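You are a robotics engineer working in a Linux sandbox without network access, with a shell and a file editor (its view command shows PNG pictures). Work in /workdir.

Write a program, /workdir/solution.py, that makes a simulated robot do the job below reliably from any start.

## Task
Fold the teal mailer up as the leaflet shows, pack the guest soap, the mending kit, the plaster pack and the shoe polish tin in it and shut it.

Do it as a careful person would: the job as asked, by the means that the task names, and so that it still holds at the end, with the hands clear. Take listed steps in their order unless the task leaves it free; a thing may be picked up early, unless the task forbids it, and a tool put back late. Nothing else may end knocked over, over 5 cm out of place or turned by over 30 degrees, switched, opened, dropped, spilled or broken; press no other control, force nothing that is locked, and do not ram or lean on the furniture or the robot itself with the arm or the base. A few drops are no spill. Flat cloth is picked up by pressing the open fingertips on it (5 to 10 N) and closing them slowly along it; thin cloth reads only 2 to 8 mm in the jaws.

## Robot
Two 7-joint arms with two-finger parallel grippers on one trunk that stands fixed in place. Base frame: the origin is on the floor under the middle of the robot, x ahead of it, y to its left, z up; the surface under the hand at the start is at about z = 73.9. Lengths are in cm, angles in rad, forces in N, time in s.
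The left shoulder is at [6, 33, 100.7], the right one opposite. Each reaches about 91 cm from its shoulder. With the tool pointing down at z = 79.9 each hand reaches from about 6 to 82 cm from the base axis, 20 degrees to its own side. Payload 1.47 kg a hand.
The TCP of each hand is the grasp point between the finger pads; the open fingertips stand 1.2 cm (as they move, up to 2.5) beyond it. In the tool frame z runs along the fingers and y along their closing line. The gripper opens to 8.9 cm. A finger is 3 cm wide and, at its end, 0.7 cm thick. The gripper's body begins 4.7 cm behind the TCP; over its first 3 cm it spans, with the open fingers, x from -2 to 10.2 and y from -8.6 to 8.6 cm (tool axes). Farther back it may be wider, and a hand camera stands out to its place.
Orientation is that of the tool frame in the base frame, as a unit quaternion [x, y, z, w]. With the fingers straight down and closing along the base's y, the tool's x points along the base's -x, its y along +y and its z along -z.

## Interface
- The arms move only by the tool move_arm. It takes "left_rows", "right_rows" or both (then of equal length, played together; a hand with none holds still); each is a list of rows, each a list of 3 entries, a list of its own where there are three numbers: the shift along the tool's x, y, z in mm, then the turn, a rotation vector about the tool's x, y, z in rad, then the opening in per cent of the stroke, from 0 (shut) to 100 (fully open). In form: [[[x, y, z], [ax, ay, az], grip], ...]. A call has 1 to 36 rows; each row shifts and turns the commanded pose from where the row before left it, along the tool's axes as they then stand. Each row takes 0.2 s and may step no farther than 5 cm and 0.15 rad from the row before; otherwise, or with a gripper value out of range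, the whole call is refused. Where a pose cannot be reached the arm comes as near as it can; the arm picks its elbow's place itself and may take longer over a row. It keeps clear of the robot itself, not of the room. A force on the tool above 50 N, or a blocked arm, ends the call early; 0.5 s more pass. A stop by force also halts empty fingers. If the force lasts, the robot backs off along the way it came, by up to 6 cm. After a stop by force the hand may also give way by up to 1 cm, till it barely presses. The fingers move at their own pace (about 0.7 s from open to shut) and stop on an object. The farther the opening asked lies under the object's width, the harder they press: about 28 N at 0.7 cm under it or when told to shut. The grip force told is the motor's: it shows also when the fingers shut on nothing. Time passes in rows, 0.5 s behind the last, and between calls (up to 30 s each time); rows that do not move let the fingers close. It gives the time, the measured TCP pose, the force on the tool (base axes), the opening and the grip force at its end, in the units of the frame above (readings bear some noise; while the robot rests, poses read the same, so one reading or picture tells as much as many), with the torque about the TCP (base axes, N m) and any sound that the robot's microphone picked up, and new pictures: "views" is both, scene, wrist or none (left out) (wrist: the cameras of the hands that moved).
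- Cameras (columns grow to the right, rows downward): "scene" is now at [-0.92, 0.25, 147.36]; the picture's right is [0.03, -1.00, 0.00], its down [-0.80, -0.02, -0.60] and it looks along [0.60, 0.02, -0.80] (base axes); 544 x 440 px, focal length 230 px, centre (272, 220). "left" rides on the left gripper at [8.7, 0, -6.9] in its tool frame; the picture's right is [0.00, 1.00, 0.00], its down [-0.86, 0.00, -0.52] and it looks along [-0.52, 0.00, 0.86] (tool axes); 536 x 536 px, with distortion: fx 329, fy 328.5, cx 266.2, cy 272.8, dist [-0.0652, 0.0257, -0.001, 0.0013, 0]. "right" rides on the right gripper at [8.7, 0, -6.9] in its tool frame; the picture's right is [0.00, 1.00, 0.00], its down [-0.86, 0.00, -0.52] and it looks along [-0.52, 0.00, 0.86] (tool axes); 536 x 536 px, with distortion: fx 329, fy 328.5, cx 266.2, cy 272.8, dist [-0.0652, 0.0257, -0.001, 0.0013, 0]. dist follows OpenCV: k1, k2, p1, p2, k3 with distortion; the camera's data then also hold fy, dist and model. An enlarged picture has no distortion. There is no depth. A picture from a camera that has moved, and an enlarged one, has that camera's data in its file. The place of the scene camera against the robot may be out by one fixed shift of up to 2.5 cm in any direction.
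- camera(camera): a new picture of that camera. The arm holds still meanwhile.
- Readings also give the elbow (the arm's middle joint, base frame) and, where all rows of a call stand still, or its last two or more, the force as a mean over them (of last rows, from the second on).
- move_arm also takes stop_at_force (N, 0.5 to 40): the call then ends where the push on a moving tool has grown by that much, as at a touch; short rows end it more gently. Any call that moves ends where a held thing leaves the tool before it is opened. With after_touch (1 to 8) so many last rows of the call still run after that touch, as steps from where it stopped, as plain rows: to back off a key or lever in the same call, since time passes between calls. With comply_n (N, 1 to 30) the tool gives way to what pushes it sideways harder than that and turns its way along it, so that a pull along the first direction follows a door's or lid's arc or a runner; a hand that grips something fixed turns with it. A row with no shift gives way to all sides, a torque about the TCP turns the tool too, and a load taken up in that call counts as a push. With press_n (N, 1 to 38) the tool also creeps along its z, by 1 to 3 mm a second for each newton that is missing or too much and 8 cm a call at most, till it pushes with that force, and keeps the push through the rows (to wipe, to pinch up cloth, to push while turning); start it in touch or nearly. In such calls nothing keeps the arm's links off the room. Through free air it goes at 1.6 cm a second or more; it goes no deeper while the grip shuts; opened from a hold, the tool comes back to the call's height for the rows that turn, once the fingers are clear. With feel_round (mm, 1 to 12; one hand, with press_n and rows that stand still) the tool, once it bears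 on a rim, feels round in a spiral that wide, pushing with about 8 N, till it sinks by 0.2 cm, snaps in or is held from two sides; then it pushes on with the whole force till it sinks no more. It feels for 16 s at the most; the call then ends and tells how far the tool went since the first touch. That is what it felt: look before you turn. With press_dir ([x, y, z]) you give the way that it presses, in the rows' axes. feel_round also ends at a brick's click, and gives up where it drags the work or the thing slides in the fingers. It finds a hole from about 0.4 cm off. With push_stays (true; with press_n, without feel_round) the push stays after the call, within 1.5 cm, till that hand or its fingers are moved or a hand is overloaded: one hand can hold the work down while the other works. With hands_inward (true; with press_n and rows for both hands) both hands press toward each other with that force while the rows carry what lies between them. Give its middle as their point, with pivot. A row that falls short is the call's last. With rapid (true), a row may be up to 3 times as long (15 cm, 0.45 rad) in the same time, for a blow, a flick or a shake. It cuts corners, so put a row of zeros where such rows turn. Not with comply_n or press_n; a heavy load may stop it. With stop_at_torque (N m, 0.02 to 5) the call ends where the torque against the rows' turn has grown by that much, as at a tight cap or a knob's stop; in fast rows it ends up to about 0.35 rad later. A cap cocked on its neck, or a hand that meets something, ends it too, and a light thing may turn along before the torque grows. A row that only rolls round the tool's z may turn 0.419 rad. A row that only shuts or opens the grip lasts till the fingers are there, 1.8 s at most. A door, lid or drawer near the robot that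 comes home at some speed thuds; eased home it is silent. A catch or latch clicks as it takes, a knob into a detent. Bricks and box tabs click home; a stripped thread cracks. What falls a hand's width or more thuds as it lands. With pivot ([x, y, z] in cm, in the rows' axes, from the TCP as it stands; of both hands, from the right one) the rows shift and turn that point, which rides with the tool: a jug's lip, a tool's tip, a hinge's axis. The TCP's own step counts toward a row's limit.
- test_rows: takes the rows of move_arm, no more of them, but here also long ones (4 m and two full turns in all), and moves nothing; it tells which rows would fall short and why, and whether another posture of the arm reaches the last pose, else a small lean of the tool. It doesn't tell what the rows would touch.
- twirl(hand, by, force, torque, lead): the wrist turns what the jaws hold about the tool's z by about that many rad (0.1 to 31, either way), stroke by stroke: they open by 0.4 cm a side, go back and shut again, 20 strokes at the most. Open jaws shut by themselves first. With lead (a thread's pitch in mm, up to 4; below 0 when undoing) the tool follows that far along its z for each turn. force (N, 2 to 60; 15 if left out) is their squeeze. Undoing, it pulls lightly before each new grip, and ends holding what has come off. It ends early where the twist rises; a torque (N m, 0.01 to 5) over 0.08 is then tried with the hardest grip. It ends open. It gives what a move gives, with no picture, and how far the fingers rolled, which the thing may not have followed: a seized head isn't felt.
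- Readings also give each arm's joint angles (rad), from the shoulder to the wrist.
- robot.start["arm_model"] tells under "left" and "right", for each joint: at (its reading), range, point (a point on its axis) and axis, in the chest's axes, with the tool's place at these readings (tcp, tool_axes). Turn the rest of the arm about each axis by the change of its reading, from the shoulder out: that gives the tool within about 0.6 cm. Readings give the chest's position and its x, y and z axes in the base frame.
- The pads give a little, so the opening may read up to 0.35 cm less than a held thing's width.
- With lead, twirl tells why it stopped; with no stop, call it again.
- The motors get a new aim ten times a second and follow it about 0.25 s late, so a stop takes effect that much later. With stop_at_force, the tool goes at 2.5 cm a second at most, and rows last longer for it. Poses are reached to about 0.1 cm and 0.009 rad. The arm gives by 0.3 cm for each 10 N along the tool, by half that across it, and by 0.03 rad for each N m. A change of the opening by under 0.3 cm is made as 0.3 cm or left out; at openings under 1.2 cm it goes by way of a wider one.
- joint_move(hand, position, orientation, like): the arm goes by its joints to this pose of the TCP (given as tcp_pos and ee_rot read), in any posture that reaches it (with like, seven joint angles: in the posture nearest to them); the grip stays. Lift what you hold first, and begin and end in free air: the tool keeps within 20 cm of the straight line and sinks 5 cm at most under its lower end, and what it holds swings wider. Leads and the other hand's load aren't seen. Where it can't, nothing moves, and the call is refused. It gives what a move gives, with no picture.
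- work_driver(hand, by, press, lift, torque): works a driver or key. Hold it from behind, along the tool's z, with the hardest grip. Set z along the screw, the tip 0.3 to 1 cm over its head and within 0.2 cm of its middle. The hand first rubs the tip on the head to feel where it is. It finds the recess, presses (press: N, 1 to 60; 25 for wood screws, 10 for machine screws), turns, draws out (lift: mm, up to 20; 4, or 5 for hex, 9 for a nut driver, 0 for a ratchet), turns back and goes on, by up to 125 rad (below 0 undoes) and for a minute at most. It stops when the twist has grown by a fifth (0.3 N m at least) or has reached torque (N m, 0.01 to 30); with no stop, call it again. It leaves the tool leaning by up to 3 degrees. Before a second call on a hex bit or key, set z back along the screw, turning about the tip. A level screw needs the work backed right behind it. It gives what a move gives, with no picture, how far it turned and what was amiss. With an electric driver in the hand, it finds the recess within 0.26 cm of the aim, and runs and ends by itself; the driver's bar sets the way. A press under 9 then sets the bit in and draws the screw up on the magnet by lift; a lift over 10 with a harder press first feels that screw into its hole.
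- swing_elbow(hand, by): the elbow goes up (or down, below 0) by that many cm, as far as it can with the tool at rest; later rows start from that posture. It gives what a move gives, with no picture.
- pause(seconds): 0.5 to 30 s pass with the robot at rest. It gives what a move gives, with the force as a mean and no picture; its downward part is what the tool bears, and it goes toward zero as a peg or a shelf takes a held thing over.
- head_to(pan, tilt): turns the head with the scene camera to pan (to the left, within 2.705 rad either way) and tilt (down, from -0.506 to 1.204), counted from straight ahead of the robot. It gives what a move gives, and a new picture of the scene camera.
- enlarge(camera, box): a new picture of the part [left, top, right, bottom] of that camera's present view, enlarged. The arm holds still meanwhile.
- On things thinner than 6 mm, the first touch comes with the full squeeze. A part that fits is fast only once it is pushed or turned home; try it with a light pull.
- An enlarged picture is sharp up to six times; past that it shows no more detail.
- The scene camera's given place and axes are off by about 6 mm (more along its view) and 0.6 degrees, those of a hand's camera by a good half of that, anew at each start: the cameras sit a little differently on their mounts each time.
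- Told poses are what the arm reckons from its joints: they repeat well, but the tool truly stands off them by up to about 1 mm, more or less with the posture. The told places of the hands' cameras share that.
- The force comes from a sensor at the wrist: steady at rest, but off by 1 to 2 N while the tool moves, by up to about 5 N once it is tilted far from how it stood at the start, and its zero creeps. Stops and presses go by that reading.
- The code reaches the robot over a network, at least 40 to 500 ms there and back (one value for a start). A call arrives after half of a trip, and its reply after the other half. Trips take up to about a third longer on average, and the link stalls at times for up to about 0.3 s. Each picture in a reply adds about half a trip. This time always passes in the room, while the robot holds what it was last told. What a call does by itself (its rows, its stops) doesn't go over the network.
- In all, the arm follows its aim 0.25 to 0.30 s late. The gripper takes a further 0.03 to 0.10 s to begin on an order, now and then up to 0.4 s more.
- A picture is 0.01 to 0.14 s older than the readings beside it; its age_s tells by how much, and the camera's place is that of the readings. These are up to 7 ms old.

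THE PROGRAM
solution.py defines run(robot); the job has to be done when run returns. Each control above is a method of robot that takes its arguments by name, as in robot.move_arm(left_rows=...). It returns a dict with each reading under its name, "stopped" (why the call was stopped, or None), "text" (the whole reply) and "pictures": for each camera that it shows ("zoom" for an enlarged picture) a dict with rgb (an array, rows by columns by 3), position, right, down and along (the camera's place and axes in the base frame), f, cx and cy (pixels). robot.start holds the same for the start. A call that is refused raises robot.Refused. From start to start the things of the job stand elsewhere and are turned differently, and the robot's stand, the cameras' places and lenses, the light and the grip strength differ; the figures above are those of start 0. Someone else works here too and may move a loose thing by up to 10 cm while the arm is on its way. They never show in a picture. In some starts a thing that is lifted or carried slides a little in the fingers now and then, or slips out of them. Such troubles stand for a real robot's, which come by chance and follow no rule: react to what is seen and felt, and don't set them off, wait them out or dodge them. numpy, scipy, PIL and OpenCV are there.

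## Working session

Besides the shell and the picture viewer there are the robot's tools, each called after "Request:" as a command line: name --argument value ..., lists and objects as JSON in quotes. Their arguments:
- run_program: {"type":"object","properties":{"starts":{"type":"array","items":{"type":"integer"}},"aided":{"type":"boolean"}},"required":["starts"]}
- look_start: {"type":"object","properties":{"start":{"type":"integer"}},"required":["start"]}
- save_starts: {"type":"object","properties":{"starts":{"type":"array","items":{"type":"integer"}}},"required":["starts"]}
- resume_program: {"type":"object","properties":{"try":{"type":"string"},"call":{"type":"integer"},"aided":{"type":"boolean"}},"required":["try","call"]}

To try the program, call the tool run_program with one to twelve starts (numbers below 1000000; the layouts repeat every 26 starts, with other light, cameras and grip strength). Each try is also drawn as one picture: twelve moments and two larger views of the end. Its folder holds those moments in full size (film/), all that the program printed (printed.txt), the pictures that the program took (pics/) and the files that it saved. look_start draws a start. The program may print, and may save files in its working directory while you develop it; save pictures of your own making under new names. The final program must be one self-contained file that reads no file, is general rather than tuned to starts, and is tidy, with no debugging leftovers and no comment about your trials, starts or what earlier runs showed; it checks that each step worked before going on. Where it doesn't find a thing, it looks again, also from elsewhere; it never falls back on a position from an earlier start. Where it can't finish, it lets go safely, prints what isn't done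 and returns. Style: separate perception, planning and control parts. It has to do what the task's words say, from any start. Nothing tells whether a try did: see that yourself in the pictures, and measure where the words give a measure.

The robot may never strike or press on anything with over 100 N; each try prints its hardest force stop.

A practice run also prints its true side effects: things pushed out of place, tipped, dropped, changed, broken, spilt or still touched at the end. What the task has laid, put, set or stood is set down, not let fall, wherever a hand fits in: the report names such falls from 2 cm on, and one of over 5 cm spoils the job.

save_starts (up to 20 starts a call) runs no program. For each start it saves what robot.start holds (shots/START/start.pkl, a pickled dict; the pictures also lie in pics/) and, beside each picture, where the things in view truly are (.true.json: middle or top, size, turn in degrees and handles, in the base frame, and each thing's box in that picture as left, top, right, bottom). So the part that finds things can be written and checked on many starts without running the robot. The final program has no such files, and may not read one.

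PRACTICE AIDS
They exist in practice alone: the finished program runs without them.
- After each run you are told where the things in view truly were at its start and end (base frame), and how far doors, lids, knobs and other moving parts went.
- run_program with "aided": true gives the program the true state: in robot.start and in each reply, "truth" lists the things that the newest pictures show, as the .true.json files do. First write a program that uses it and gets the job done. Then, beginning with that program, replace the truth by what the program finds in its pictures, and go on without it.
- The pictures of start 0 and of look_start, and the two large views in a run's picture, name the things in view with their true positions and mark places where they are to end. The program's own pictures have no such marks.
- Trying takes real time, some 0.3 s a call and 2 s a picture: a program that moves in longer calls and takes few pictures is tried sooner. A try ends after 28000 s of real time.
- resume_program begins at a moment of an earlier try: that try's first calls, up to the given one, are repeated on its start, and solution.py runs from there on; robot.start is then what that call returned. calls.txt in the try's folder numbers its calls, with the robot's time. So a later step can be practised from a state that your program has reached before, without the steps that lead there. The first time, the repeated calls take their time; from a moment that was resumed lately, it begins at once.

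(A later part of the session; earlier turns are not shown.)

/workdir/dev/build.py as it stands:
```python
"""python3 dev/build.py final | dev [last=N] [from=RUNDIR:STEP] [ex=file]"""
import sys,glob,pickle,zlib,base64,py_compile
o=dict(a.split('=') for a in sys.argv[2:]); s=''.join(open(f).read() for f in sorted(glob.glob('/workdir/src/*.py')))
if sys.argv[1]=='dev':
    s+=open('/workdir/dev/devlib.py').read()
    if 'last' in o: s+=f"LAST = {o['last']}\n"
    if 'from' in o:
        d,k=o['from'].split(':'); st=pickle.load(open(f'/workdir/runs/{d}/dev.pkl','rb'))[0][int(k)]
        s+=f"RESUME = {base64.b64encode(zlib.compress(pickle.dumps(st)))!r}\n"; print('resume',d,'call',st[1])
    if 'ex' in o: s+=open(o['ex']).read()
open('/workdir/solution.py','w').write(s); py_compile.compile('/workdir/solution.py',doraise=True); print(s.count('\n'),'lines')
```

```bash
cd /workdir && cp -r src /tmp/src_bak6 && python3 dev/build.py dev && cat dev/devlib.py
```

```text
2042 lines


# ---------------- dev only ----------------
import time as _time, os as _os, pickle as _pickle
np.set_printoptions(precision=1, suppress=True, linewidth=200)
OFFLINE = False
_NAMES = {'front wall': 'front', 'back wall': 'back', 'lid': 'lid', 'tuck flap': 'tuck'}
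_SHORT = {'front': 'F', 'back': 'B', 'lid': 'LID', 'tuck': 'TUCK', 'floor': 'FL'}
for _s, _n in ((LEFT, 'left'), (RIGHT, 'right')):
    for _a, _b, _c in (('inner wall', 'inner', 'IN'), ('wall top', 'top', 'TOP'), ('outer wall', 'outer', 'OUT'), ('front ear', 'front ear', 'FE'), ('back ear', 'back ear', 'BE'), ('lid wing', 'wing', 'W')):
        _NAMES[_n + ' ' + _a] = (_b, _s); _SHORT[_b, _s] = _n[0] + _c
def truth_folds(r):
    return {_NAMES[t['name'][12:]]: t['now'] for t in r.get('truth') or [] if 'now' in t and t['name'][12:] in _NAMES}
def fold_str(f):
    return ' '.join(sorted(f"{_SHORT[k]}={v:.0f}" for k, v in f.items() if abs(v) >= 1.5))
def truth_thing(r, name):
    return next((t for t in r.get('truth') or [] if t['name'] == name), None)
def truth_line(r):
    m = truth_thing(r, 'teal mailer')
    return (f"M{m['centre']}y{m['yaw'] + 90:.0f}t{m['tilt']} ".replace(', ', ',') if m else '') + fold_str(truth_folds(r))
def truth_site(r, z=None):
    m = truth_thing(r, 'teal mailer')
    return Site(vec(m['centre'][0], m['centre'][1], m['foot_top_z'][0] if z is None else z), wrap(m['yaw'] + 90))
def extra_text(r):
    return [l[:300].replace("out of reach, approached as far as the arm can","OOR").replace("the force on the tool changed by as much as was asked","TOUCH") for l in r['text'].split('\n') if not l.startswith(('time_s', 'left_', 'right_', 'chest', 'head', 'stops so far', 'left joints', 'right joints'))]
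import sys as _sys, base64 as _b64, zlib as _zlib, traceback as _tb, dataclasses as _dc
def plain(x):
    if _dc.is_dataclass(x): return ('@', type(x).__name__, [plain(getattr(x, f.name)) for f in _dc.fields(x)])
    if isinstance(x, dict): return ('@', 'dict', [(plain(k), plain(v)) for k, v in x.items()])
    return x
def unplain(x):
    if isinstance(x, tuple) and len(x) == 3 and isinstance(x[0], str) and x[0] == '@':
        return {unplain(k): unplain(v) for k, v in x[2]} if x[1] == 'dict' else globals()[x[1]](*map(unplain, x[2]))
    return x
class Spy:
    """counts calls, writes trace.txt and the data of each picture"""
    def __init__(s, robot): s.r = robot; s.start = robot.start; s.Refused = robot.Refused; s.n = 0; s.out = open('trace.txt', 'w'); s.pics = []; s.job = None; s.step = 0; s.last = robot.start; s.known = {}
    def __getattr__(s, name):
        def call(**k):
            where = [f'{f.name}:{f.lineno}' for f in _tb.extract_stack() if hasattr(Job, f.name)]
            r = getattr(s.r, name)(**k); s.n += 1; s.last = r; s.known.update(truth_folds(r))
            line = f"{s.n} s{s.step} {name[:4]} {where[-1] if where else ''} t{r.get('time_s', 0):.0f} "
            if 'left_force' in r and name not in ('camera', 'enlarge'):
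                line += ' '.join(f"{n[0]}F{','.join(f'{x:.0f}' for x in r[n + '_force'])}w{r[n + '_gripper_width']:.2f}" for n in ('left', 'right')).replace('-0,', '0,').replace('-0w', '0w') + ' '
            line += truth_line(r) + ' ' + ' '.join(extra_text(r) if name not in ('camera', 'enlarge') else [])
            if 'left_force' in r: line += ' ## ' + ' '.join(str(np.round(r[n + '_joint angles'], 1).tolist()) + str(r[n + '_tcp_pos']) + f"g{r[n + '_grip_force']:.0f}" for n in ('left', 'right')).replace(', ', ',')
            line += ' ## ' + ' '.join(f"{g.name[:2]}{t['centre']}y{t['yaw']:.0f}t{t['tilt']}".replace(', ', ',') for g in GOODS for t in [truth_thing(r, g.name)] if t)
            if name == 'move_arm': line += ' ## ' + ' '.join(str(np.round(vec(*r[HAND[h] + '_tcp_pos']) - s.job.arms.pose[h].tcp, 2).tolist()).replace(' ', '') for h in HAND)
            s.out.write(line + '\n'); s.out.flush()
            for cam, p in (r.get('pictures') or {}).items():
                j = s.job
                s.pics.append(dict(call=s.n, step=s.step, where=where, camera='scene' if cam == 'zoom' else cam, hands=plain({h: j.arms.measured(h) for h in HAND}), elbows={h: j.arms.elbow(h) for h in HAND}, errors=dict(j.eyes.errors), wood=dict(j.eyes.wood), mailer=plain(j.mailer), truth=r.get('truth'), known=dict(s.known)))
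            return r
        return call
def job_state(job):
    return plain({'job': {k: v for k, v in vars(job).items() if k not in ('arms', 'eyes')}, 'eyes': {'errors': job.eyes.errors, 'wood': job.eyes.wood}})
RESUME = None; LAST = 99; AFTER = None
def run(robot):
    global SPY
    SPY = spy = Spy(robot); job = spy.job = Job(spy); first = 0; states = {}
    if RESUME:
        first, spy.n, st = _pickle.loads(_zlib.decompress(_b64.b64decode(RESUME))); st = unplain(st)
        vars(job).update(st['job']); vars(job.eyes).update(st['eyes']); job.eyes.scene()
    try:
        for i, (name, step, *sts) in enumerate(steps_of(job)):
            if i < first: continue
            spy.step = i; states[i] = (i, spy.n, job_state(job))
            if i > LAST: break
            ok = job.attempt(step, *sts) if hasattr(job, 'attempt') else step() or True
            m = job.mailer
            if m: spy.out.write(f"== {i} {name}: {m.site.origin[:2]} y{m.site.yaw:.1f} {fold_str({k: v for k, v in m.folds.items() if v != 90 and v != 88})} | {truth_line(spy.last)}\n")
            if AFTER: AFTER(job, i)
            if not ok: print('GAVE UP', i, name); break
        else: print('finished')
    except Setback as e: print('SETBACK', spy.step, e)
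    finally: _pickle.dump((states, spy.pics), open('dev.pkl', 'wb')); spy.out.flush()
_fit_mailer = fit_mailer; SPY = None
def fit_mailer(views, guess, creases=()):
    t = _time.time(); m, match = _fit_mailer(views, guess, creases)
    if SPY and (match > 0.8 or not creases):
        t0 = truth_thing(SPY.last, 'teal mailer')
        off = f"d{m.site.origin[0] - t0['centre'][0]:.1f},{m.site.origin[1] - t0['centre'][1]:.1f},{wrap(m.site.yaw - t0['yaw'] - 90):.0f}" if t0 else f'{m.site.origin[:2]}y{m.site.yaw:.0f}'
        SPY.out.write(f"{SPY.n} s{SPY.step} fit{len(views)} m{match:.2f} {off} " + ' '.join(f"{_SHORT[c]}={m.folds[c]:.0f}({SPY.known.get(c, 0):.0f})" for c in creases) + f" {_time.time() - t:.1f}s\n")
    return m, match
```

Request:
run_program --starts '[41,43,44,45,47,48,49,51]' --aided true

```text
start 41: the program ran to its end; ended at 732 s after 334 calls; force stops 0; side effects: none; picture: runs/054_start41/film.png
truly, at the start (base frame, cm): teal mailer middle [55.6, -8.4, 74.6], turned -112.0 degrees; guest soap middle [54.0, 42.5, 75.4], turned 113.0 degrees; teal mailer inside top [55.9, -8.6, 74.8], turned -112.0 degrees; mending kit middle [63.3, 21.0, 75.3], turned -107.0 degrees; plaster pack middle [76.0, -41.8, 75.3], turned -41.0 degrees; shoe polish tin middle [81.6, -32.3, 75.3], turned 69.0 degrees; teal mailer right inner wall middle [48.5, -26.4, 74.6], turned to 0.0 degrees (shut 90.0, open 0.0); teal mailer right wall top middle [49.7, -23.3, 74.6], turned to 0.0 degrees (shut 90.0, open 0.0); teal mailer right front ear middle [43.6, -16.2, 74.6], turned to -0.0 degrees (shut 90.0, open 0.0); teal mailer right outer wall middle [50.9, -20.2, 74.6], turned to -0.0 degrees (shut 90.0, open 0.0); teal mailer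 right back ear middle [59.0, -22.3, 74.6], turned to 0.0 degrees (shut 90.0, open 0.0); teal mailer front wall middle [47.7, -5.3, 74.6], turned to 0.0 degrees (shut 90.0, open 0.0); teal mailer right lid wing middle [67.3, -24.5, 74.6], turned to 0.0 degrees (shut 90.0, open 0.0); teal mailer back wall middle [63.5, -11.5, 74.6], turned to -0.0 degrees (shut 90.0, open 0.0); teal mailer left front ear middle [52.1, 5.4, 74.6], turned to -0.0 degrees (shut 90.0, open 0.0); teal mailer left inner wall middle [62.7, 9.6, 74.6], turned to 0.0 degrees (shut 90.0, open 0.0)
truly, at the end (base frame, cm): teal mailer middle [52.4, -0.2, 74.6], turned -89.0 degrees; mending kit middle [50.1, 3.7, 75.6], turned 90.0 degrees; teal mailer right wall top middle [52.5, -9.5, 80.7], turned to 93.3 degrees (shut 90.0, open 0.0); teal mailer left wall top middle [52.3, 9.1, 80.7], turned to 89.5 degrees (shut 90.0, open 0.0); teal mailer right outer wall middle [52.5, -9.8, 77.7], turned to 89.6 degrees (shut 90.0, open 0.0); teal mailer left outer wall middle [52.3, 9.4, 77.7], turned to 89.5 degrees (shut 90.0, open 0.0); teal mailer right inner wall middle [52.5, -9.1, 77.7], turned to 86.0 degrees (shut 90.0, open 0.0); teal mailer right lid wing middle [52.6, -8.6, 78.2], turned to 90.6 degrees (shut 90.0, open 0.0); teal mailer left inner wall middle [52.3, 8.7, 77.7], turned to 89.8 degrees (shut 90.0, open 0.0); teal mailer left lid wing middle [52.4, 8.2, 78.2], turned to 90.5 degrees (shut 90.0, open 0.0)
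truly, parts that move: teal mailer right inner wall turns from 90 (shut) to 0 (open) degrees: 0 at the start, 0 to 102.6 on the way, 86 at the end; teal mailer right wall top turns from 90 (shut) to 0 (open) degrees: 0 at the start, 0 to 98.1 on the way, 93.3 at the end; teal mailer right front ear turns from 90 (shut) to 0 (open) degrees: -0 at the start, -28.1 to 172 on the way, 89.5 at the end; teal mailer right outer wall turns from 90 (shut) to 0 (open) degrees: -0 at the start, -0 to 90.4 on the way, 89.6 at the end; teal mailer right back ear turns from 90 (shut) to 0 (open) degrees: 0 at the start, -1 to 161.1 on the way, 89.5 at the end; teal mailer front wall turns from 90 (shut) to 0 (open) degrees: 0 at the start, 0 to 147.6 on the way, 89.4 at the end; teal mailer right lid wing turns from 90 (shut) to 0 (open) degrees: 0 at the start, -6 to 172 on the way, 90.6 at the end; teal mailer back wall turns from 90 (shut) to 0 (open) degrees: -0 at the start, -0.2 to 91 on the way, 91 at the end
finished

start 43: the program ran to its end; ended at 810 s after 368 calls; force stops 0; side effects: none; picture: runs/054_start43/film.png
truly, at the start (base frame, cm): teal mailer middle [54.8, 12.8, 73.3], turned -74.0 degrees; teal mailer inside top [55.2, 12.9, 73.5], turned -74.0 degrees; mending kit middle [76.8, 34.5, 74.0], turned 6.0 degrees; plaster pack middle [56.7, -29.0, 74.0], turned 56.0 degrees; shoe polish tin middle [70.9, -5.8, 74.0], turned -158.0 degrees; teal mailer left wall top middle [50.3, 28.2, 73.3], turned to 0.0 degrees (shut 90.0, open 0.0); teal mailer left outer wall middle [51.2, 24.9, 73.3], turned to -0.0 degrees (shut 90.0, open 0.0); teal mailer left inner wall middle [49.4, 31.4, 73.3], turned to 0.0 degrees (shut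 90.0, open 0.0); teal mailer left front ear middle [43.5, 21.6, 73.3], turned to -0.0 degrees (shut 90.0, open 0.0); teal mailer left back ear middle [59.5, 26.3, 73.3], turned to 0.0 degrees (shut 90.0, open 0.0); teal mailer front wall middle [46.7, 10.4, 73.3], turned to 0.0 degrees (shut 90.0, open 0.0); teal mailer right front ear middle [50.1, -0.7, 73.3], turned to -0.0 degrees (shut 90.0, open 0.0); teal mailer back wall middle [62.9, 15.2, 73.3], turned to -0.0 degrees (shut 90.0, open 0.0); teal mailer left lid wing middle [67.9, 27.8, 73.3], turned to 0.0 degrees (shut 90.0, open 0.0); teal mailer right wall top middle [59.3, -2.6, 73.3], turned to 0.0 degrees (shut 90.0, open 0.0); teal mailer right outer wall middle [58.3, 0.7, 73.3], turned to -0.0 degrees (shut 90.0, open 0.0)
truly, at the end (base frame, cm): teal mailer middle [52.3, -0.4, 73.3], turned -93.0 degrees; mending kit middle [50.3, 3.9, 74.3], turned -94.0 degrees; teal mailer right wall top middle [51.9, -9.6, 79.4], turned to 92.4 degrees (shut 90.0, open 0.0); teal mailer left wall top middle [52.8, 8.9, 79.4], turned to 89.8 degrees (shut 90.0, open 0.0); teal mailer right outer wall middle [51.9, -10.0, 76.4], turned to 89.6 degrees (shut 90.0, open 0.0); teal mailer right inner wall middle [51.9, -9.2, 76.4], turned to 87.0 degrees (shut 90.0, open 0.0); teal mailer left outer wall middle [52.8, 9.2, 76.4], turned to 89.5 degrees (shut 90.0, open 0.0); teal mailer right lid wing middle [52.0, -8.8, 76.9], turned to 90.9 degrees (shut 90.0, open 0.0); teal mailer left inner wall middle [52.8, 8.5, 76.4], turned to 89.5 degrees (shut 90.0, open 0.0); teal mailer left lid wing middle [52.9, 8.0, 77.0], turned to 91.4 degrees (shut 90.0, open 0.0)
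truly, parts that move: teal mailer left wall top turns from 90 (shut) to 0 (open) degrees: 0 at the start, 0 to 93.6 on the way, 89.8 at the end; teal mailer left outer wall turns from 90 (shut) to 0 (open) degrees: -0 at the start, -0 to 90.7 on the way, 89.5 at the end; teal mailer left inner wall turns from 90 (shut) to 0 (open) degrees: 0 at the start, 0 to 109.7 on the way, 89.5 at the end; teal mailer left front ear turns from 90 (shut) to 0 (open) degrees: -0 at the start, -29.3 to 172 on the way, 89.5 at the end; teal mailer left back ear turns from 90 (shut) to 0 (open) degrees: 0 at the start, -1.2 to 162.5 on the way, 89.5 at the end; teal mailer front wall turns from 90 (shut) to 0 (open) degrees: 0 at the start, 0 to 147.9 on the way, 89.3 at the end; teal mailer right front ear turns from 90 (shut) to 0 (open) degrees: -0 at the start, -29.3 to 172 on the way, 89.5 at the end; teal mailer back wall turns from 90 (shut) to 0 (open) degrees: -0 at the start, -0.2 to 91.3 on the way, 91 at the end
Setback: stopped in row 6 (right hand): the held thing left the tool; the commanded pose is now the measured one
Setback: stopped in row 9 (right hand): the held thing left the tool; the commanded pose is now the measured one
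finished

start 44: the program ran to its end; ended at 756 s after 323 calls; force stops 0; side effects: none; picture: runs/054_start44/film.png
truly, at the start (base frame, cm): teal mailer middle [54.2, -5.6, 73.4], turned -116.0 degrees; guest soap middle [56.2, 36.0, 74.2], turned 21.0 degrees; teal mailer inside top [54.6, -5.7, 73.6], turned -116.0 degrees; mending kit middle [78.5, 28.9, 74.1], turned 5.0 degrees; plaster pack middle [51.1, -38.4, 74.1], turned -60.0 degrees; shoe polish tin middle [41.1, -30.9, 74.1], turned 72.0 degrees; teal mailer right inner wall middle [45.8, -23.0, 73.4], turned to 0.0 degrees (shut 90.0, open 0.0); teal mailer right wall top middle [47.2, -20.0, 73.4], turned to 0.0 degrees (shut 90.0, open 0.0); teal mailer right outer wall middle [48.7, -16.9, 73.4], turned to -0.0 degrees (shut 90.0, open 0.0); teal mailer right front ear middle [41.7, -12.4, 73.4], turned to -0.0 degrees (shut 90.0, open 0.0); teal mailer left front ear middle [51.8, 8.5, 73.4], turned to -0.0 degrees (shut 90.0, open 0.0); teal mailer right back ear middle [56.6, -19.6, 73.4], turned to 0.0 degrees (shut 90.0, open 0.0); teal mailer front wall middle [46.6, -1.9, 73.4], turned to 0.0 degrees (shut 90.0, open 0.0); teal mailer left wall top middle [61.2, 8.9, 73.4], turned to 0.0 degrees (shut 90.0, open 0.0); teal mailer left outer wall middle [59.7, 5.8, 73.4], turned to -0.0 degrees (shut 90.0, open 0.0); teal mailer left inner wall middle [62.7, 11.9, 73.4], turned to 0.0 degrees (shut 90.0, open 0.0)
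truly, at the end (base frame, cm): teal mailer middle [51.5, -0.1, 73.4], turned -91.0 degrees; mending kit middle [49.3, 4.1, 74.4], turned -91.0 degrees; teal mailer right wall top middle [51.3, -9.3, 79.5], turned to 90.0 degrees (shut 90.0, open 0.0); teal mailer left wall top middle [51.6, 9.2, 79.5], turned to 91.7 degrees (shut 90.0, open 0.0); teal mailer right outer wall middle [51.3, -9.7, 76.5], turned to 89.5 degrees (shut 90.0, open 0.0); teal mailer left outer wall middle [51.6, 9.5, 76.5], turned to 89.6 degrees (shut 90.0, open 0.0); teal mailer right inner wall middle [51.3, -8.9, 76.5], turned to 89.3 degrees (shut 90.0, open 0.0); teal mailer right lid wing middle [51.4, -8.5, 77.0], turned to 91.3 degrees (shut 90.0, open 0.0); teal mailer left inner wall middle [51.6, 8.8, 76.5], turned to 87.6 degrees (shut 90.0, open 0.0); teal mailer left lid wing middle [51.7, 8.3, 77.1], turned to 91.3 degrees (shut 90.0, open 0.0)
truly, parts that move: teal mailer right inner wall turns from 90 (shut) to 0 (open) degrees: 0 at the start, 0 to 108.4 on the way, 89.3 at the end; teal mailer right wall top turns from 90 (shut) to 0 (open) degrees: 0 at the start, 0 to 98.2 on the way, 90 at the end; teal mailer right outer wall turns from 90 (shut) to 0 (open) degrees: -0 at the start, -0 to 90.5 on the way, 89.5 at the end; teal mailer right front ear turns from 90 (shut) to 0 (open) degrees: -0 at the start, -26.6 to 169.8 on the way, 89.5 at the end; teal mailer left front ear turns from 90 (shut) to 0 (open) degrees: -0 at the start, -26.6 to 172 on the way, 89.5 at the end; teal mailer right back ear turns from 90 (shut) to 0 (open) degrees: 0 at the start, -1 to 161.7 on the way, 89.5 at the end; teal mailer front wall turns from 90 (shut) to 0 (open) degrees: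 0 at the start, 0 to 146.7 on the way, 89.3 at the end; teal mailer left wall top turns from 90 (shut) to 0 (open) degrees: 0 at the start, 0 to 98.1 on the way, 91.7 at the end
finished

start 45: the program ran to its end; ended at 710 s after 325 calls; force stops 0; side effects: none; picture: runs/054_start45/film.png
truly, at the start (base frame, cm): teal mailer middle [55.2, 1.6, 74.7], turned -110.0 degrees; guest soap middle [43.5, 32.1, 75.5], turned -151.0 degrees; teal mailer inside top [55.6, 1.4, 74.9], turned -110.0 degrees; mending kit middle [57.3, 33.4, 75.4], turned -10.0 degrees; plaster pack middle [80.4, -27.0, 75.4], turned 58.0 degrees; shoe polish tin middle [49.8, -34.6, 75.4], turned -72.0 degrees; teal mailer right inner wall middle [48.6, -16.6, 74.7], turned to 0.0 degrees (shut 90.0, open 0.0); teal mailer right wall top middle [49.7, -13.5, 74.7], turned to 0.0 degrees (shut 90.0, open 0.0); teal mailer left front ear middle [51.4, 15.3, 74.7], turned to -0.0 degrees (shut 90.0, open 0.0); teal mailer right outer wall middle [50.9, -10.3, 74.7], turned to -0.0 degrees (shut 90.0, open 0.0); teal mailer right front ear middle [43.4, -6.5, 74.7], turned to -0.0 degrees (shut 90.0, open 0.0); teal mailer right back ear middle [59.0, -12.2, 74.7], turned to 0.0 degrees (shut 90.0, open 0.0); teal mailer left wall top middle [60.8, 16.6, 74.7], turned to 0.0 degrees (shut 90.0, open 0.0); teal mailer left inner wall middle [61.9, 19.7, 74.7], turned to 0.0 degrees (shut 90.0, open 0.0); teal mailer left outer wall middle [59.6, 13.4, 74.7], turned to -0.0 degrees (shut 90.0, open 0.0); teal mailer front wall middle [47.3, 4.5, 74.7], turned to 0.0 degrees (shut 90.0, open 0.0)
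truly, at the end (base frame, cm): teal mailer middle [52.2, 0.2, 74.7], turned -90.0 degrees; mending kit middle [50.1, 4.2, 75.7], turned -91.0 degrees; teal mailer left wall top middle [52.3, 9.5, 80.8], turned to 91.8 degrees (shut 90.0, open 0.0); teal mailer right wall top middle [52.2, -9.1, 80.8], turned to 90.5 degrees (shut 90.0, open 0.0); teal mailer left outer wall middle [52.3, 9.8, 77.8], turned to 89.6 degrees (shut 90.0, open 0.0); teal mailer right outer wall middle [52.2, -9.4, 77.8], turned to 89.5 degrees (shut 90.0, open 0.0); teal mailer left inner wall middle [52.3, 9.1, 77.8], turned to 87.5 degrees (shut 90.0, open 0.0); teal mailer left lid wing middle [52.4, 8.6, 78.4], turned to 90.5 degrees (shut 90.0, open 0.0); teal mailer right inner wall middle [52.2, -8.7, 77.8], turned to 88.8 degrees (shut 90.0, open 0.0); teal mailer right lid wing middle [52.3, -8.2, 78.3], turned to 90.4 degrees (shut 90.0, open 0.0)
truly, parts that move: teal mailer right inner wall turns from 90 (shut) to 0 (open) degrees: 0 at the start, 0 to 107.9 on the way, 88.8 at the end; teal mailer right wall top turns from 90 (shut) to 0 (open) degrees: 0 at the start, 0 to 98.1 on the way, 90.5 at the end; teal mailer left front ear turns from 90 (shut) to 0 (open) degrees: -0 at the start, -26.3 to 172 on the way, 89.5 at the end; teal mailer right outer wall turns from 90 (shut) to 0 (open) degrees: -0 at the start, -0 to 90.4 on the way, 89.5 at the end; teal mailer right front ear turns from 90 (shut) to 0 (open) degrees: -0 at the start, -26.3 to 172 on the way, 89.5 at the end; teal mailer right back ear turns from 90 (shut) to 0 (open) degrees: 0 at the start, -1 to 160.8 on the way, 89.5 at the end; teal mailer left wall top turns from 90 (shut) to 0 (open) degrees: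 0 at the start, 0 to 95.7 on the way, 91.8 at the end; teal mailer left inner wall turns from 90 (shut) to 0 (open) degrees: 0 at the start, 0 to 109 on the way, 87.5 at the end
finished

start 47: the program ran to its end; ended at 809 s after 363 calls; force stops 0; side effects: none; picture: runs/054_start47/film.png
truly, at the start (base frame, cm): teal mailer middle [55.9, -9.3, 73.5], turned 74.0 degrees; guest soap middle [62.8, 20.2, 74.2], turned -110.0 degrees; teal mailer inside top [55.5, -9.2, 73.6], turned 74.0 degrees; mending kit middle [47.6, 23.9, 74.2], turned 64.0 degrees; plaster pack middle [57.5, -35.8, 74.2], turned -136.0 degrees; shoe polish tin middle [50.7, -44.5, 74.2], turned 103.0 degrees; teal mailer right lid wing middle [42.7, 5.6, 73.5], turned to 0.0 degrees (shut 90.0, open 0.0); teal mailer left inner wall middle [50.5, -27.9, 73.5], turned to 0.0 degrees (shut 90.0, open 0.0); teal mailer right back ear middle [51.1, 4.2, 73.5], turned to 0.0 degrees (shut 90.0, open 0.0); teal mailer left wall top middle [51.4, -24.7, 73.5], turned to 0.0 degrees (shut 90.0, open 0.0); teal mailer left back ear middle [44.7, -18.1, 73.5], turned to 0.0 degrees (shut 90.0, open 0.0); teal mailer left outer wall middle [52.4, -21.4, 73.5], turned to -0.0 degrees (shut 90.0, open 0.0); teal mailer lid middle [39.8, -4.6, 73.5], turned to -0.0 degrees (shut 90.0, open 0.0); teal mailer back wall middle [47.8, -6.9, 73.5], turned to -0.0 degrees (shut 90.0, open 0.0); teal mailer right outer wall middle [59.4, 2.9, 73.5], turned to -0.0 degrees (shut 90.0, open 0.0); teal mailer right wall top middle [60.3, 6.1, 73.5], turned to 0.0 degrees (shut 90.0, open 0.0)
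truly, at the end (base frame, cm): mending kit middle [46.7, 3.9, 74.5], turned -91.0 degrees; teal mailer right wall top middle [48.9, -9.3, 79.6], turned to 92.9 degrees (shut 90.0, open 0.0); teal mailer left wall top middle [48.9, 9.2, 79.6], turned to 92.0 degrees (shut 90.0, open 0.0); teal mailer right outer wall middle [48.9, -9.7, 76.5], turned to 89.6 degrees (shut 90.0, open 0.0); teal mailer left outer wall middle [48.9, 9.5, 76.5], turned to 89.6 degrees (shut 90.0, open 0.0); teal mailer right inner wall middle [48.9, -9.0, 76.5], turned to 86.5 degrees (shut 90.0, open 0.0); teal mailer left inner wall middle [48.9, 8.8, 76.5], turned to 87.3 degrees (shut 90.0, open 0.0); teal mailer right lid wing middle [49.0, -8.5, 77.1], turned to 90.6 degrees (shut 90.0, open 0.0); teal mailer left lid wing middle [49.0, 8.4, 77.1], turned to 90.8 degrees (shut 90.0, open 0.0)
truly, parts that move: teal mailer right lid wing turns from 90 (shut) to 0 (open) degrees: 0 at the start, -5.8 to 172 on the way, 90.6 at the end; teal mailer left inner wall turns from 90 (shut) to 0 (open) degrees: 0 at the start, 0 to 109.7 on the way, 87.3 at the end; teal mailer right back ear turns from 90 (shut) to 0 (open) degrees: 0 at the start, -1.1 to 159.4 on the way, 89.5 at the end; teal mailer left wall top turns from 90 (shut) to 0 (open) degrees: 0 at the start, 0 to 95.4 on the way, 92 at the end; teal mailer left back ear turns from 90 (shut) to 0 (open) degrees: 0 at the start, -1.1 to 166.4 on the way, 89.5 at the end; teal mailer left outer wall turns from 90 (shut) to 0 (open) degrees: -0 at the start, -0 to 90.4 on the way, 89.6 at the end; teal mailer lid turns from 90 (shut) to 0 (open) degrees: -0 at the start, -24.1 to 91.5 on the way, 91.5 at the end; teal mailer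 back wall turns from 90 (shut) to 0 (open) degrees: -0 at the start, -0.2 to 91.3 on the way, 91.1 at the end
finished

start 48: the program ran to its end; ended at 834 s after 341 calls; force stops 0; side effects: none; picture: runs/054_start48/film.png
truly, at the start (base frame, cm): teal mailer middle [51.4, 0.5, 73.9], turned 15.0 degrees; guest soap middle [59.0, 29.3, 74.7], turned 0.0 degrees; teal mailer inside top [51.3, 0.8, 74.1], turned 15.0 degrees; mending kit middle [45.4, 37.2, 74.6], turned -91.0 degrees; plaster pack middle [53.0, -29.5, 74.6], turned -152.0 degrees; shoe polish tin middle [43.6, -42.5, 74.6], turned -144.0 degrees; teal mailer lid middle [47.2, 16.7, 73.9], turned to -0.0 degrees (shut 90.0, open 0.0); teal mailer left lid wing middle [36.9, 14.0, 73.9], turned to 0.0 degrees (shut 90.0, open 0.0); teal mailer back wall middle [49.3, 8.7, 73.9], turned to -0.0 degrees (shut 90.0, open 0.0); teal mailer tuck flap middle [45.2, 24.3, 73.9], turned to -0.0 degrees (shut 90.0, open 0.0); teal mailer left back ear middle [38.1, 5.6, 73.9], turned to 0.0 degrees (shut 90.0, open 0.0); teal mailer right lid wing middle [57.6, 19.4, 73.9], turned to 0.0 degrees (shut 90.0, open 0.0); teal mailer front wall middle [53.5, -7.7, 73.9], turned to 0.0 degrees (shut 90.0, open 0.0); teal mailer right back ear middle [60.6, 11.4, 73.9], turned to 0.0 degrees (shut 90.0, open 0.0); teal mailer left outer wall middle [39.2, -2.7, 73.9], turned to -0.0 degrees (shut 90.0, open 0.0); teal mailer right front ear middle [64.8, -4.7, 73.9], turned to -0.0 degrees (shut 90.0, open 0.0)
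truly, at the end (base frame, cm): teal mailer middle [49.4, 0.6, 73.9], turned -89.0 degrees; mending kit middle [47.4, 4.6, 74.9], turned 91.0 degrees; teal mailer left wall top middle [49.2, 9.9, 80.0], turned to 91.9 degrees (shut 90.0, open 0.0); teal mailer right wall top middle [49.6, -8.6, 80.0], turned to 91.5 degrees (shut 90.0, open 0.0); teal mailer left outer wall middle [49.1, 10.2, 77.0], turned to 89.6 degrees (shut 90.0, open 0.0); teal mailer left inner wall middle [49.2, 9.5, 77.0], turned to 87.4 degrees (shut 90.0, open 0.0); teal mailer left lid wing middle [49.3, 9.0, 77.6], turned to 91.8 degrees (shut 90.0, open 0.0); teal mailer right outer wall middle [49.6, -9.0, 77.0], turned to 89.6 degrees (shut 90.0, open 0.0); teal mailer right inner wall middle [49.5, -8.3, 77.0], turned to 87.8 degrees (shut 90.0, open 0.0); teal mailer right lid wing middle [49.7, -7.8, 77.6], turned to 91.8 degrees (shut 90.0, open 0.0)
truly, parts that move: teal mailer lid turns from 90 (shut) to 0 (open) degrees: -0 at the start, -26.6 to 91.5 on the way, 91.5 at the end; teal mailer left lid wing turns from 90 (shut) to 0 (open) degrees: 0 at the start, -0.8 to 172 on the way, 91.8 at the end; teal mailer back wall turns from 90 (shut) to 0 (open) degrees: -0 at the start, -0.3 to 91 on the way, 91 at the end; teal mailer tuck flap turns from 90 (shut) to 0 (open) degrees: -0 at the start, -0.4 to 111.9 on the way, 88.1 at the end; teal mailer left back ear turns from 90 (shut) to 0 (open) degrees: 0 at the start, -1 to 165.9 on the way, 89.5 at the end; teal mailer right lid wing turns from 90 (shut) to 0 (open) degrees: 0 at the start, -5.5 to 172 on the way, 91.8 at the end; teal mailer front wall turns from 90 (shut) to 0 (open) degrees: 0 at the start, 0 to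 149 on the way, 89.4 at the end; teal mailer right back ear turns from 90 (shut) to 0 (open) degrees: 0 at the start, -1 to 165 on the way, 89.5 at the end
finished

start 49: the program ran to its end; ended at 769 s after 333 calls; force stops 0; side effects: none; picture: runs/054_start49/film.png
truly, at the start (base frame, cm): teal mailer middle [54.7, -4.7, 74.4], turned -101.0 degrees; guest soap middle [51.5, 32.2, 75.1], turned -75.0 degrees; teal mailer inside top [55.1, -4.8, 74.5], turned -101.0 degrees; mending kit middle [65.2, 21.2, 75.1], turned -85.0 degrees; plaster pack middle [66.2, -27.6, 75.1], turned -46.0 degrees; shoe polish tin middle [51.0, -34.5, 75.1], turned 109.0 degrees; teal mailer right front ear middle [44.4, -14.6, 74.4], turned to -0.0 degrees (shut 90.0, open 0.0); teal mailer right inner wall middle [51.1, -23.8, 74.4], turned to 0.0 degrees (shut 90.0, open 0.0); teal mailer right wall top middle [51.7, -20.5, 74.4], turned to 0.0 degrees (shut 90.0, open 0.0); teal mailer left front ear middle [48.7, 8.2, 74.4], turned to -0.0 degrees (shut 90.0, open 0.0); teal mailer right outer wall middle [52.3, -17.2, 74.4], turned to -0.0 degrees (shut 90.0, open 0.0); teal mailer left inner wall middle [58.3, 14.3, 74.4], turned to 0.0 degrees (shut 90.0, open 0.0); teal mailer left wall top middle [57.7, 11.0, 74.4], turned to 0.0 degrees (shut 90.0, open 0.0); teal mailer left outer wall middle [57.1, 7.7, 74.4], turned to -0.0 degrees (shut 90.0, open 0.0); teal mailer front wall middle [46.4, -3.2, 74.4], turned to 0.0 degrees (shut 90.0, open 0.0); teal mailer right back ear middle [60.7, -17.7, 74.4], turned to 0.0 degrees (shut 90.0, open 0.0)
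truly, at the end (base frame, cm): teal mailer middle [52.4, 0.0, 74.4], turned -92.0 degrees; mending kit middle [50.5, 3.9, 75.4], turned -93.0 degrees; teal mailer left wall top middle [52.8, 9.3, 80.5], turned to 92.2 degrees (shut 90.0, open 0.0); teal mailer right wall top middle [52.1, -9.3, 80.5], turned to 92.7 degrees (shut 90.0, open 0.0); teal mailer left outer wall middle [52.8, 9.6, 77.5], turned to 89.6 degrees (shut 90.0, open 0.0); teal mailer right outer wall middle [52.1, -9.6, 77.5], turned to 89.6 degrees (shut 90.0, open 0.0); teal mailer left inner wall middle [52.7, 8.9, 77.5], turned to 87.1 degrees (shut 90.0, open 0.0); teal mailer right inner wall middle [52.1, -8.9, 77.5], turned to 86.6 degrees (shut 90.0, open 0.0); teal mailer left lid wing middle [52.8, 8.4, 78.0], turned to 91.5 degrees (shut 90.0, open 0.0); teal mailer right lid wing middle [52.3, -8.4, 78.0], turned to 91.2 degrees (shut 90.0, open 0.0)
truly, parts that move: teal mailer right front ear turns from 90 (shut) to 0 (open) degrees: -0 at the start, -28 to 172 on the way, 89.5 at the end; teal mailer right inner wall turns from 90 (shut) to 0 (open) degrees: 0 at the start, 0 to 110.1 on the way, 86.6 at the end; teal mailer right wall top turns from 90 (shut) to 0 (open) degrees: 0 at the start, 0 to 98.3 on the way, 92.7 at the end; teal mailer left front ear turns from 90 (shut) to 0 (open) degrees: -0 at the start, -28 to 170.8 on the way, 89.5 at the end; teal mailer right outer wall turns from 90 (shut) to 0 (open) degrees: -0 at the start, -0 to 90.4 on the way, 89.6 at the end; teal mailer left inner wall turns from 90 (shut) to 0 (open) degrees: 0 at the start, 0 to 107.7 on the way, 87.1 at the end; teal mailer left wall top turns from 90 (shut) to 0 (open) degrees: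 0 at the start, 0 to 98.2 on the way, 92.2 at the end; teal mailer left outer wall turns from 90 (shut) to 0 (open) degrees: -0 at the start, -0 to 90.4 on the way, 89.6 at the end
finished

start 51: the program ran to its end; ended at 833 s after 320 calls; force stops 0; side effects: none; picture: runs/054_start51/film.png
truly, at the start (base frame, cm): teal mailer middle [45.7, 0.7, 75.1], turned -73.0 degrees; guest soap middle [59.8, 34.0, 75.9], turned -8.0 degrees; teal mailer inside top [46.1, 0.8, 75.3], turned -73.0 degrees; mending kit middle [41.4, 35.1, 75.8], turned 144.0 degrees; plaster pack middle [60.8, -45.4, 75.8], turned 101.0 degrees; shoe polish tin middle [63.7, -15.8, 75.8], turned -57.0 degrees; teal mailer left inner wall middle [40.0, 19.2, 75.1], turned to 0.0 degrees (shut 90.0, open 0.0); teal mailer left wall top middle [41.0, 16.0, 75.1], turned to 0.0 degrees (shut 90.0, open 0.0); teal mailer left outer wall middle [42.0, 12.8, 75.1], turned to -0.0 degrees (shut 90.0, open 0.0); teal mailer right front ear middle [41.2, -12.8, 75.1], turned to -0.0 degrees (shut 90.0, open 0.0); teal mailer left back ear middle [50.2, 14.3, 75.1], turned to 0.0 degrees (shut 90.0, open 0.0); teal mailer left front ear middle [34.3, 9.4, 75.1], turned to -0.0 degrees (shut 90.0, open 0.0); teal mailer front wall middle [37.7, -1.8, 75.1], turned to 0.0 degrees (shut 90.0, open 0.0); teal mailer right outer wall middle [49.5, -11.4, 75.1], turned to -0.0 degrees (shut 90.0, open 0.0); teal mailer right wall top middle [50.5, -14.6, 75.1], turned to 0.0 degrees (shut 90.0, open 0.0); teal mailer right inner wall middle [51.5, -17.8, 75.1], turned to 0.0 degrees (shut 90.0, open 0.0)
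truly, at the end (base frame, cm): mending kit middle [46.4, 4.1, 76.1], turned 90.0 degrees; teal mailer left wall top middle [48.4, 9.4, 81.2], turned to 91.8 degrees (shut 90.0, open 0.0); teal mailer right wall top middle [48.5, -9.1, 81.2], turned to 92.9 degrees (shut 90.0, open 0.0); teal mailer left outer wall middle [48.4, 9.7, 78.2], turned to 89.6 degrees (shut 90.0, open 0.0); teal mailer right outer wall middle [48.5, -9.5, 78.2], turned to 89.6 degrees (shut 90.0, open 0.0); teal mailer left inner wall middle [48.4, 9.0, 78.2], turned to 87.5 degrees (shut 90.0, open 0.0); teal mailer left lid wing middle [48.5, 8.5, 78.8], turned to 92.0 degrees (shut 90.0, open 0.0); teal mailer right inner wall middle [48.5, -8.8, 78.2], turned to 86.4 degrees (shut 90.0, open 0.0); teal mailer right lid wing middle [48.6, -8.2, 78.8], turned to 92.1 degrees (shut 90.0, open 0.0)
truly, parts that move: teal mailer left inner wall turns from 90 (shut) to 0 (open) degrees: 0 at the start, 0 to 109.9 on the way, 87.5 at the end; teal mailer left wall top turns from 90 (shut) to 0 (open) degrees: 0 at the start, 0 to 98.3 on the way, 91.8 at the end; teal mailer left outer wall turns from 90 (shut) to 0 (open) degrees: -0 at the start, -0 to 90.4 on the way, 89.6 at the end; teal mailer right front ear turns from 90 (shut) to 0 (open) degrees: -0 at the start, -28.2 to 172 on the way, 89.5 at the end; teal mailer left back ear turns from 90 (shut) to 0 (open) degrees: 0 at the start, -1.1 to 163.6 on the way, 89.5 at the end; teal mailer left front ear turns from 90 (shut) to 0 (open) degrees: -0 at the start, -28.2 to 172 on the way, 89.5 at the end; teal mailer front wall turns from 90 (shut) to 0 (open) degrees: 0 at the start, 0 to 147.6 on the way, 89.3 at the end; teal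 mailer right outer wall turns from 90 (shut) to 0 (open) degrees: -0 at the start, -0 to 90.4 on the way, 89.6 at the end
finished
```

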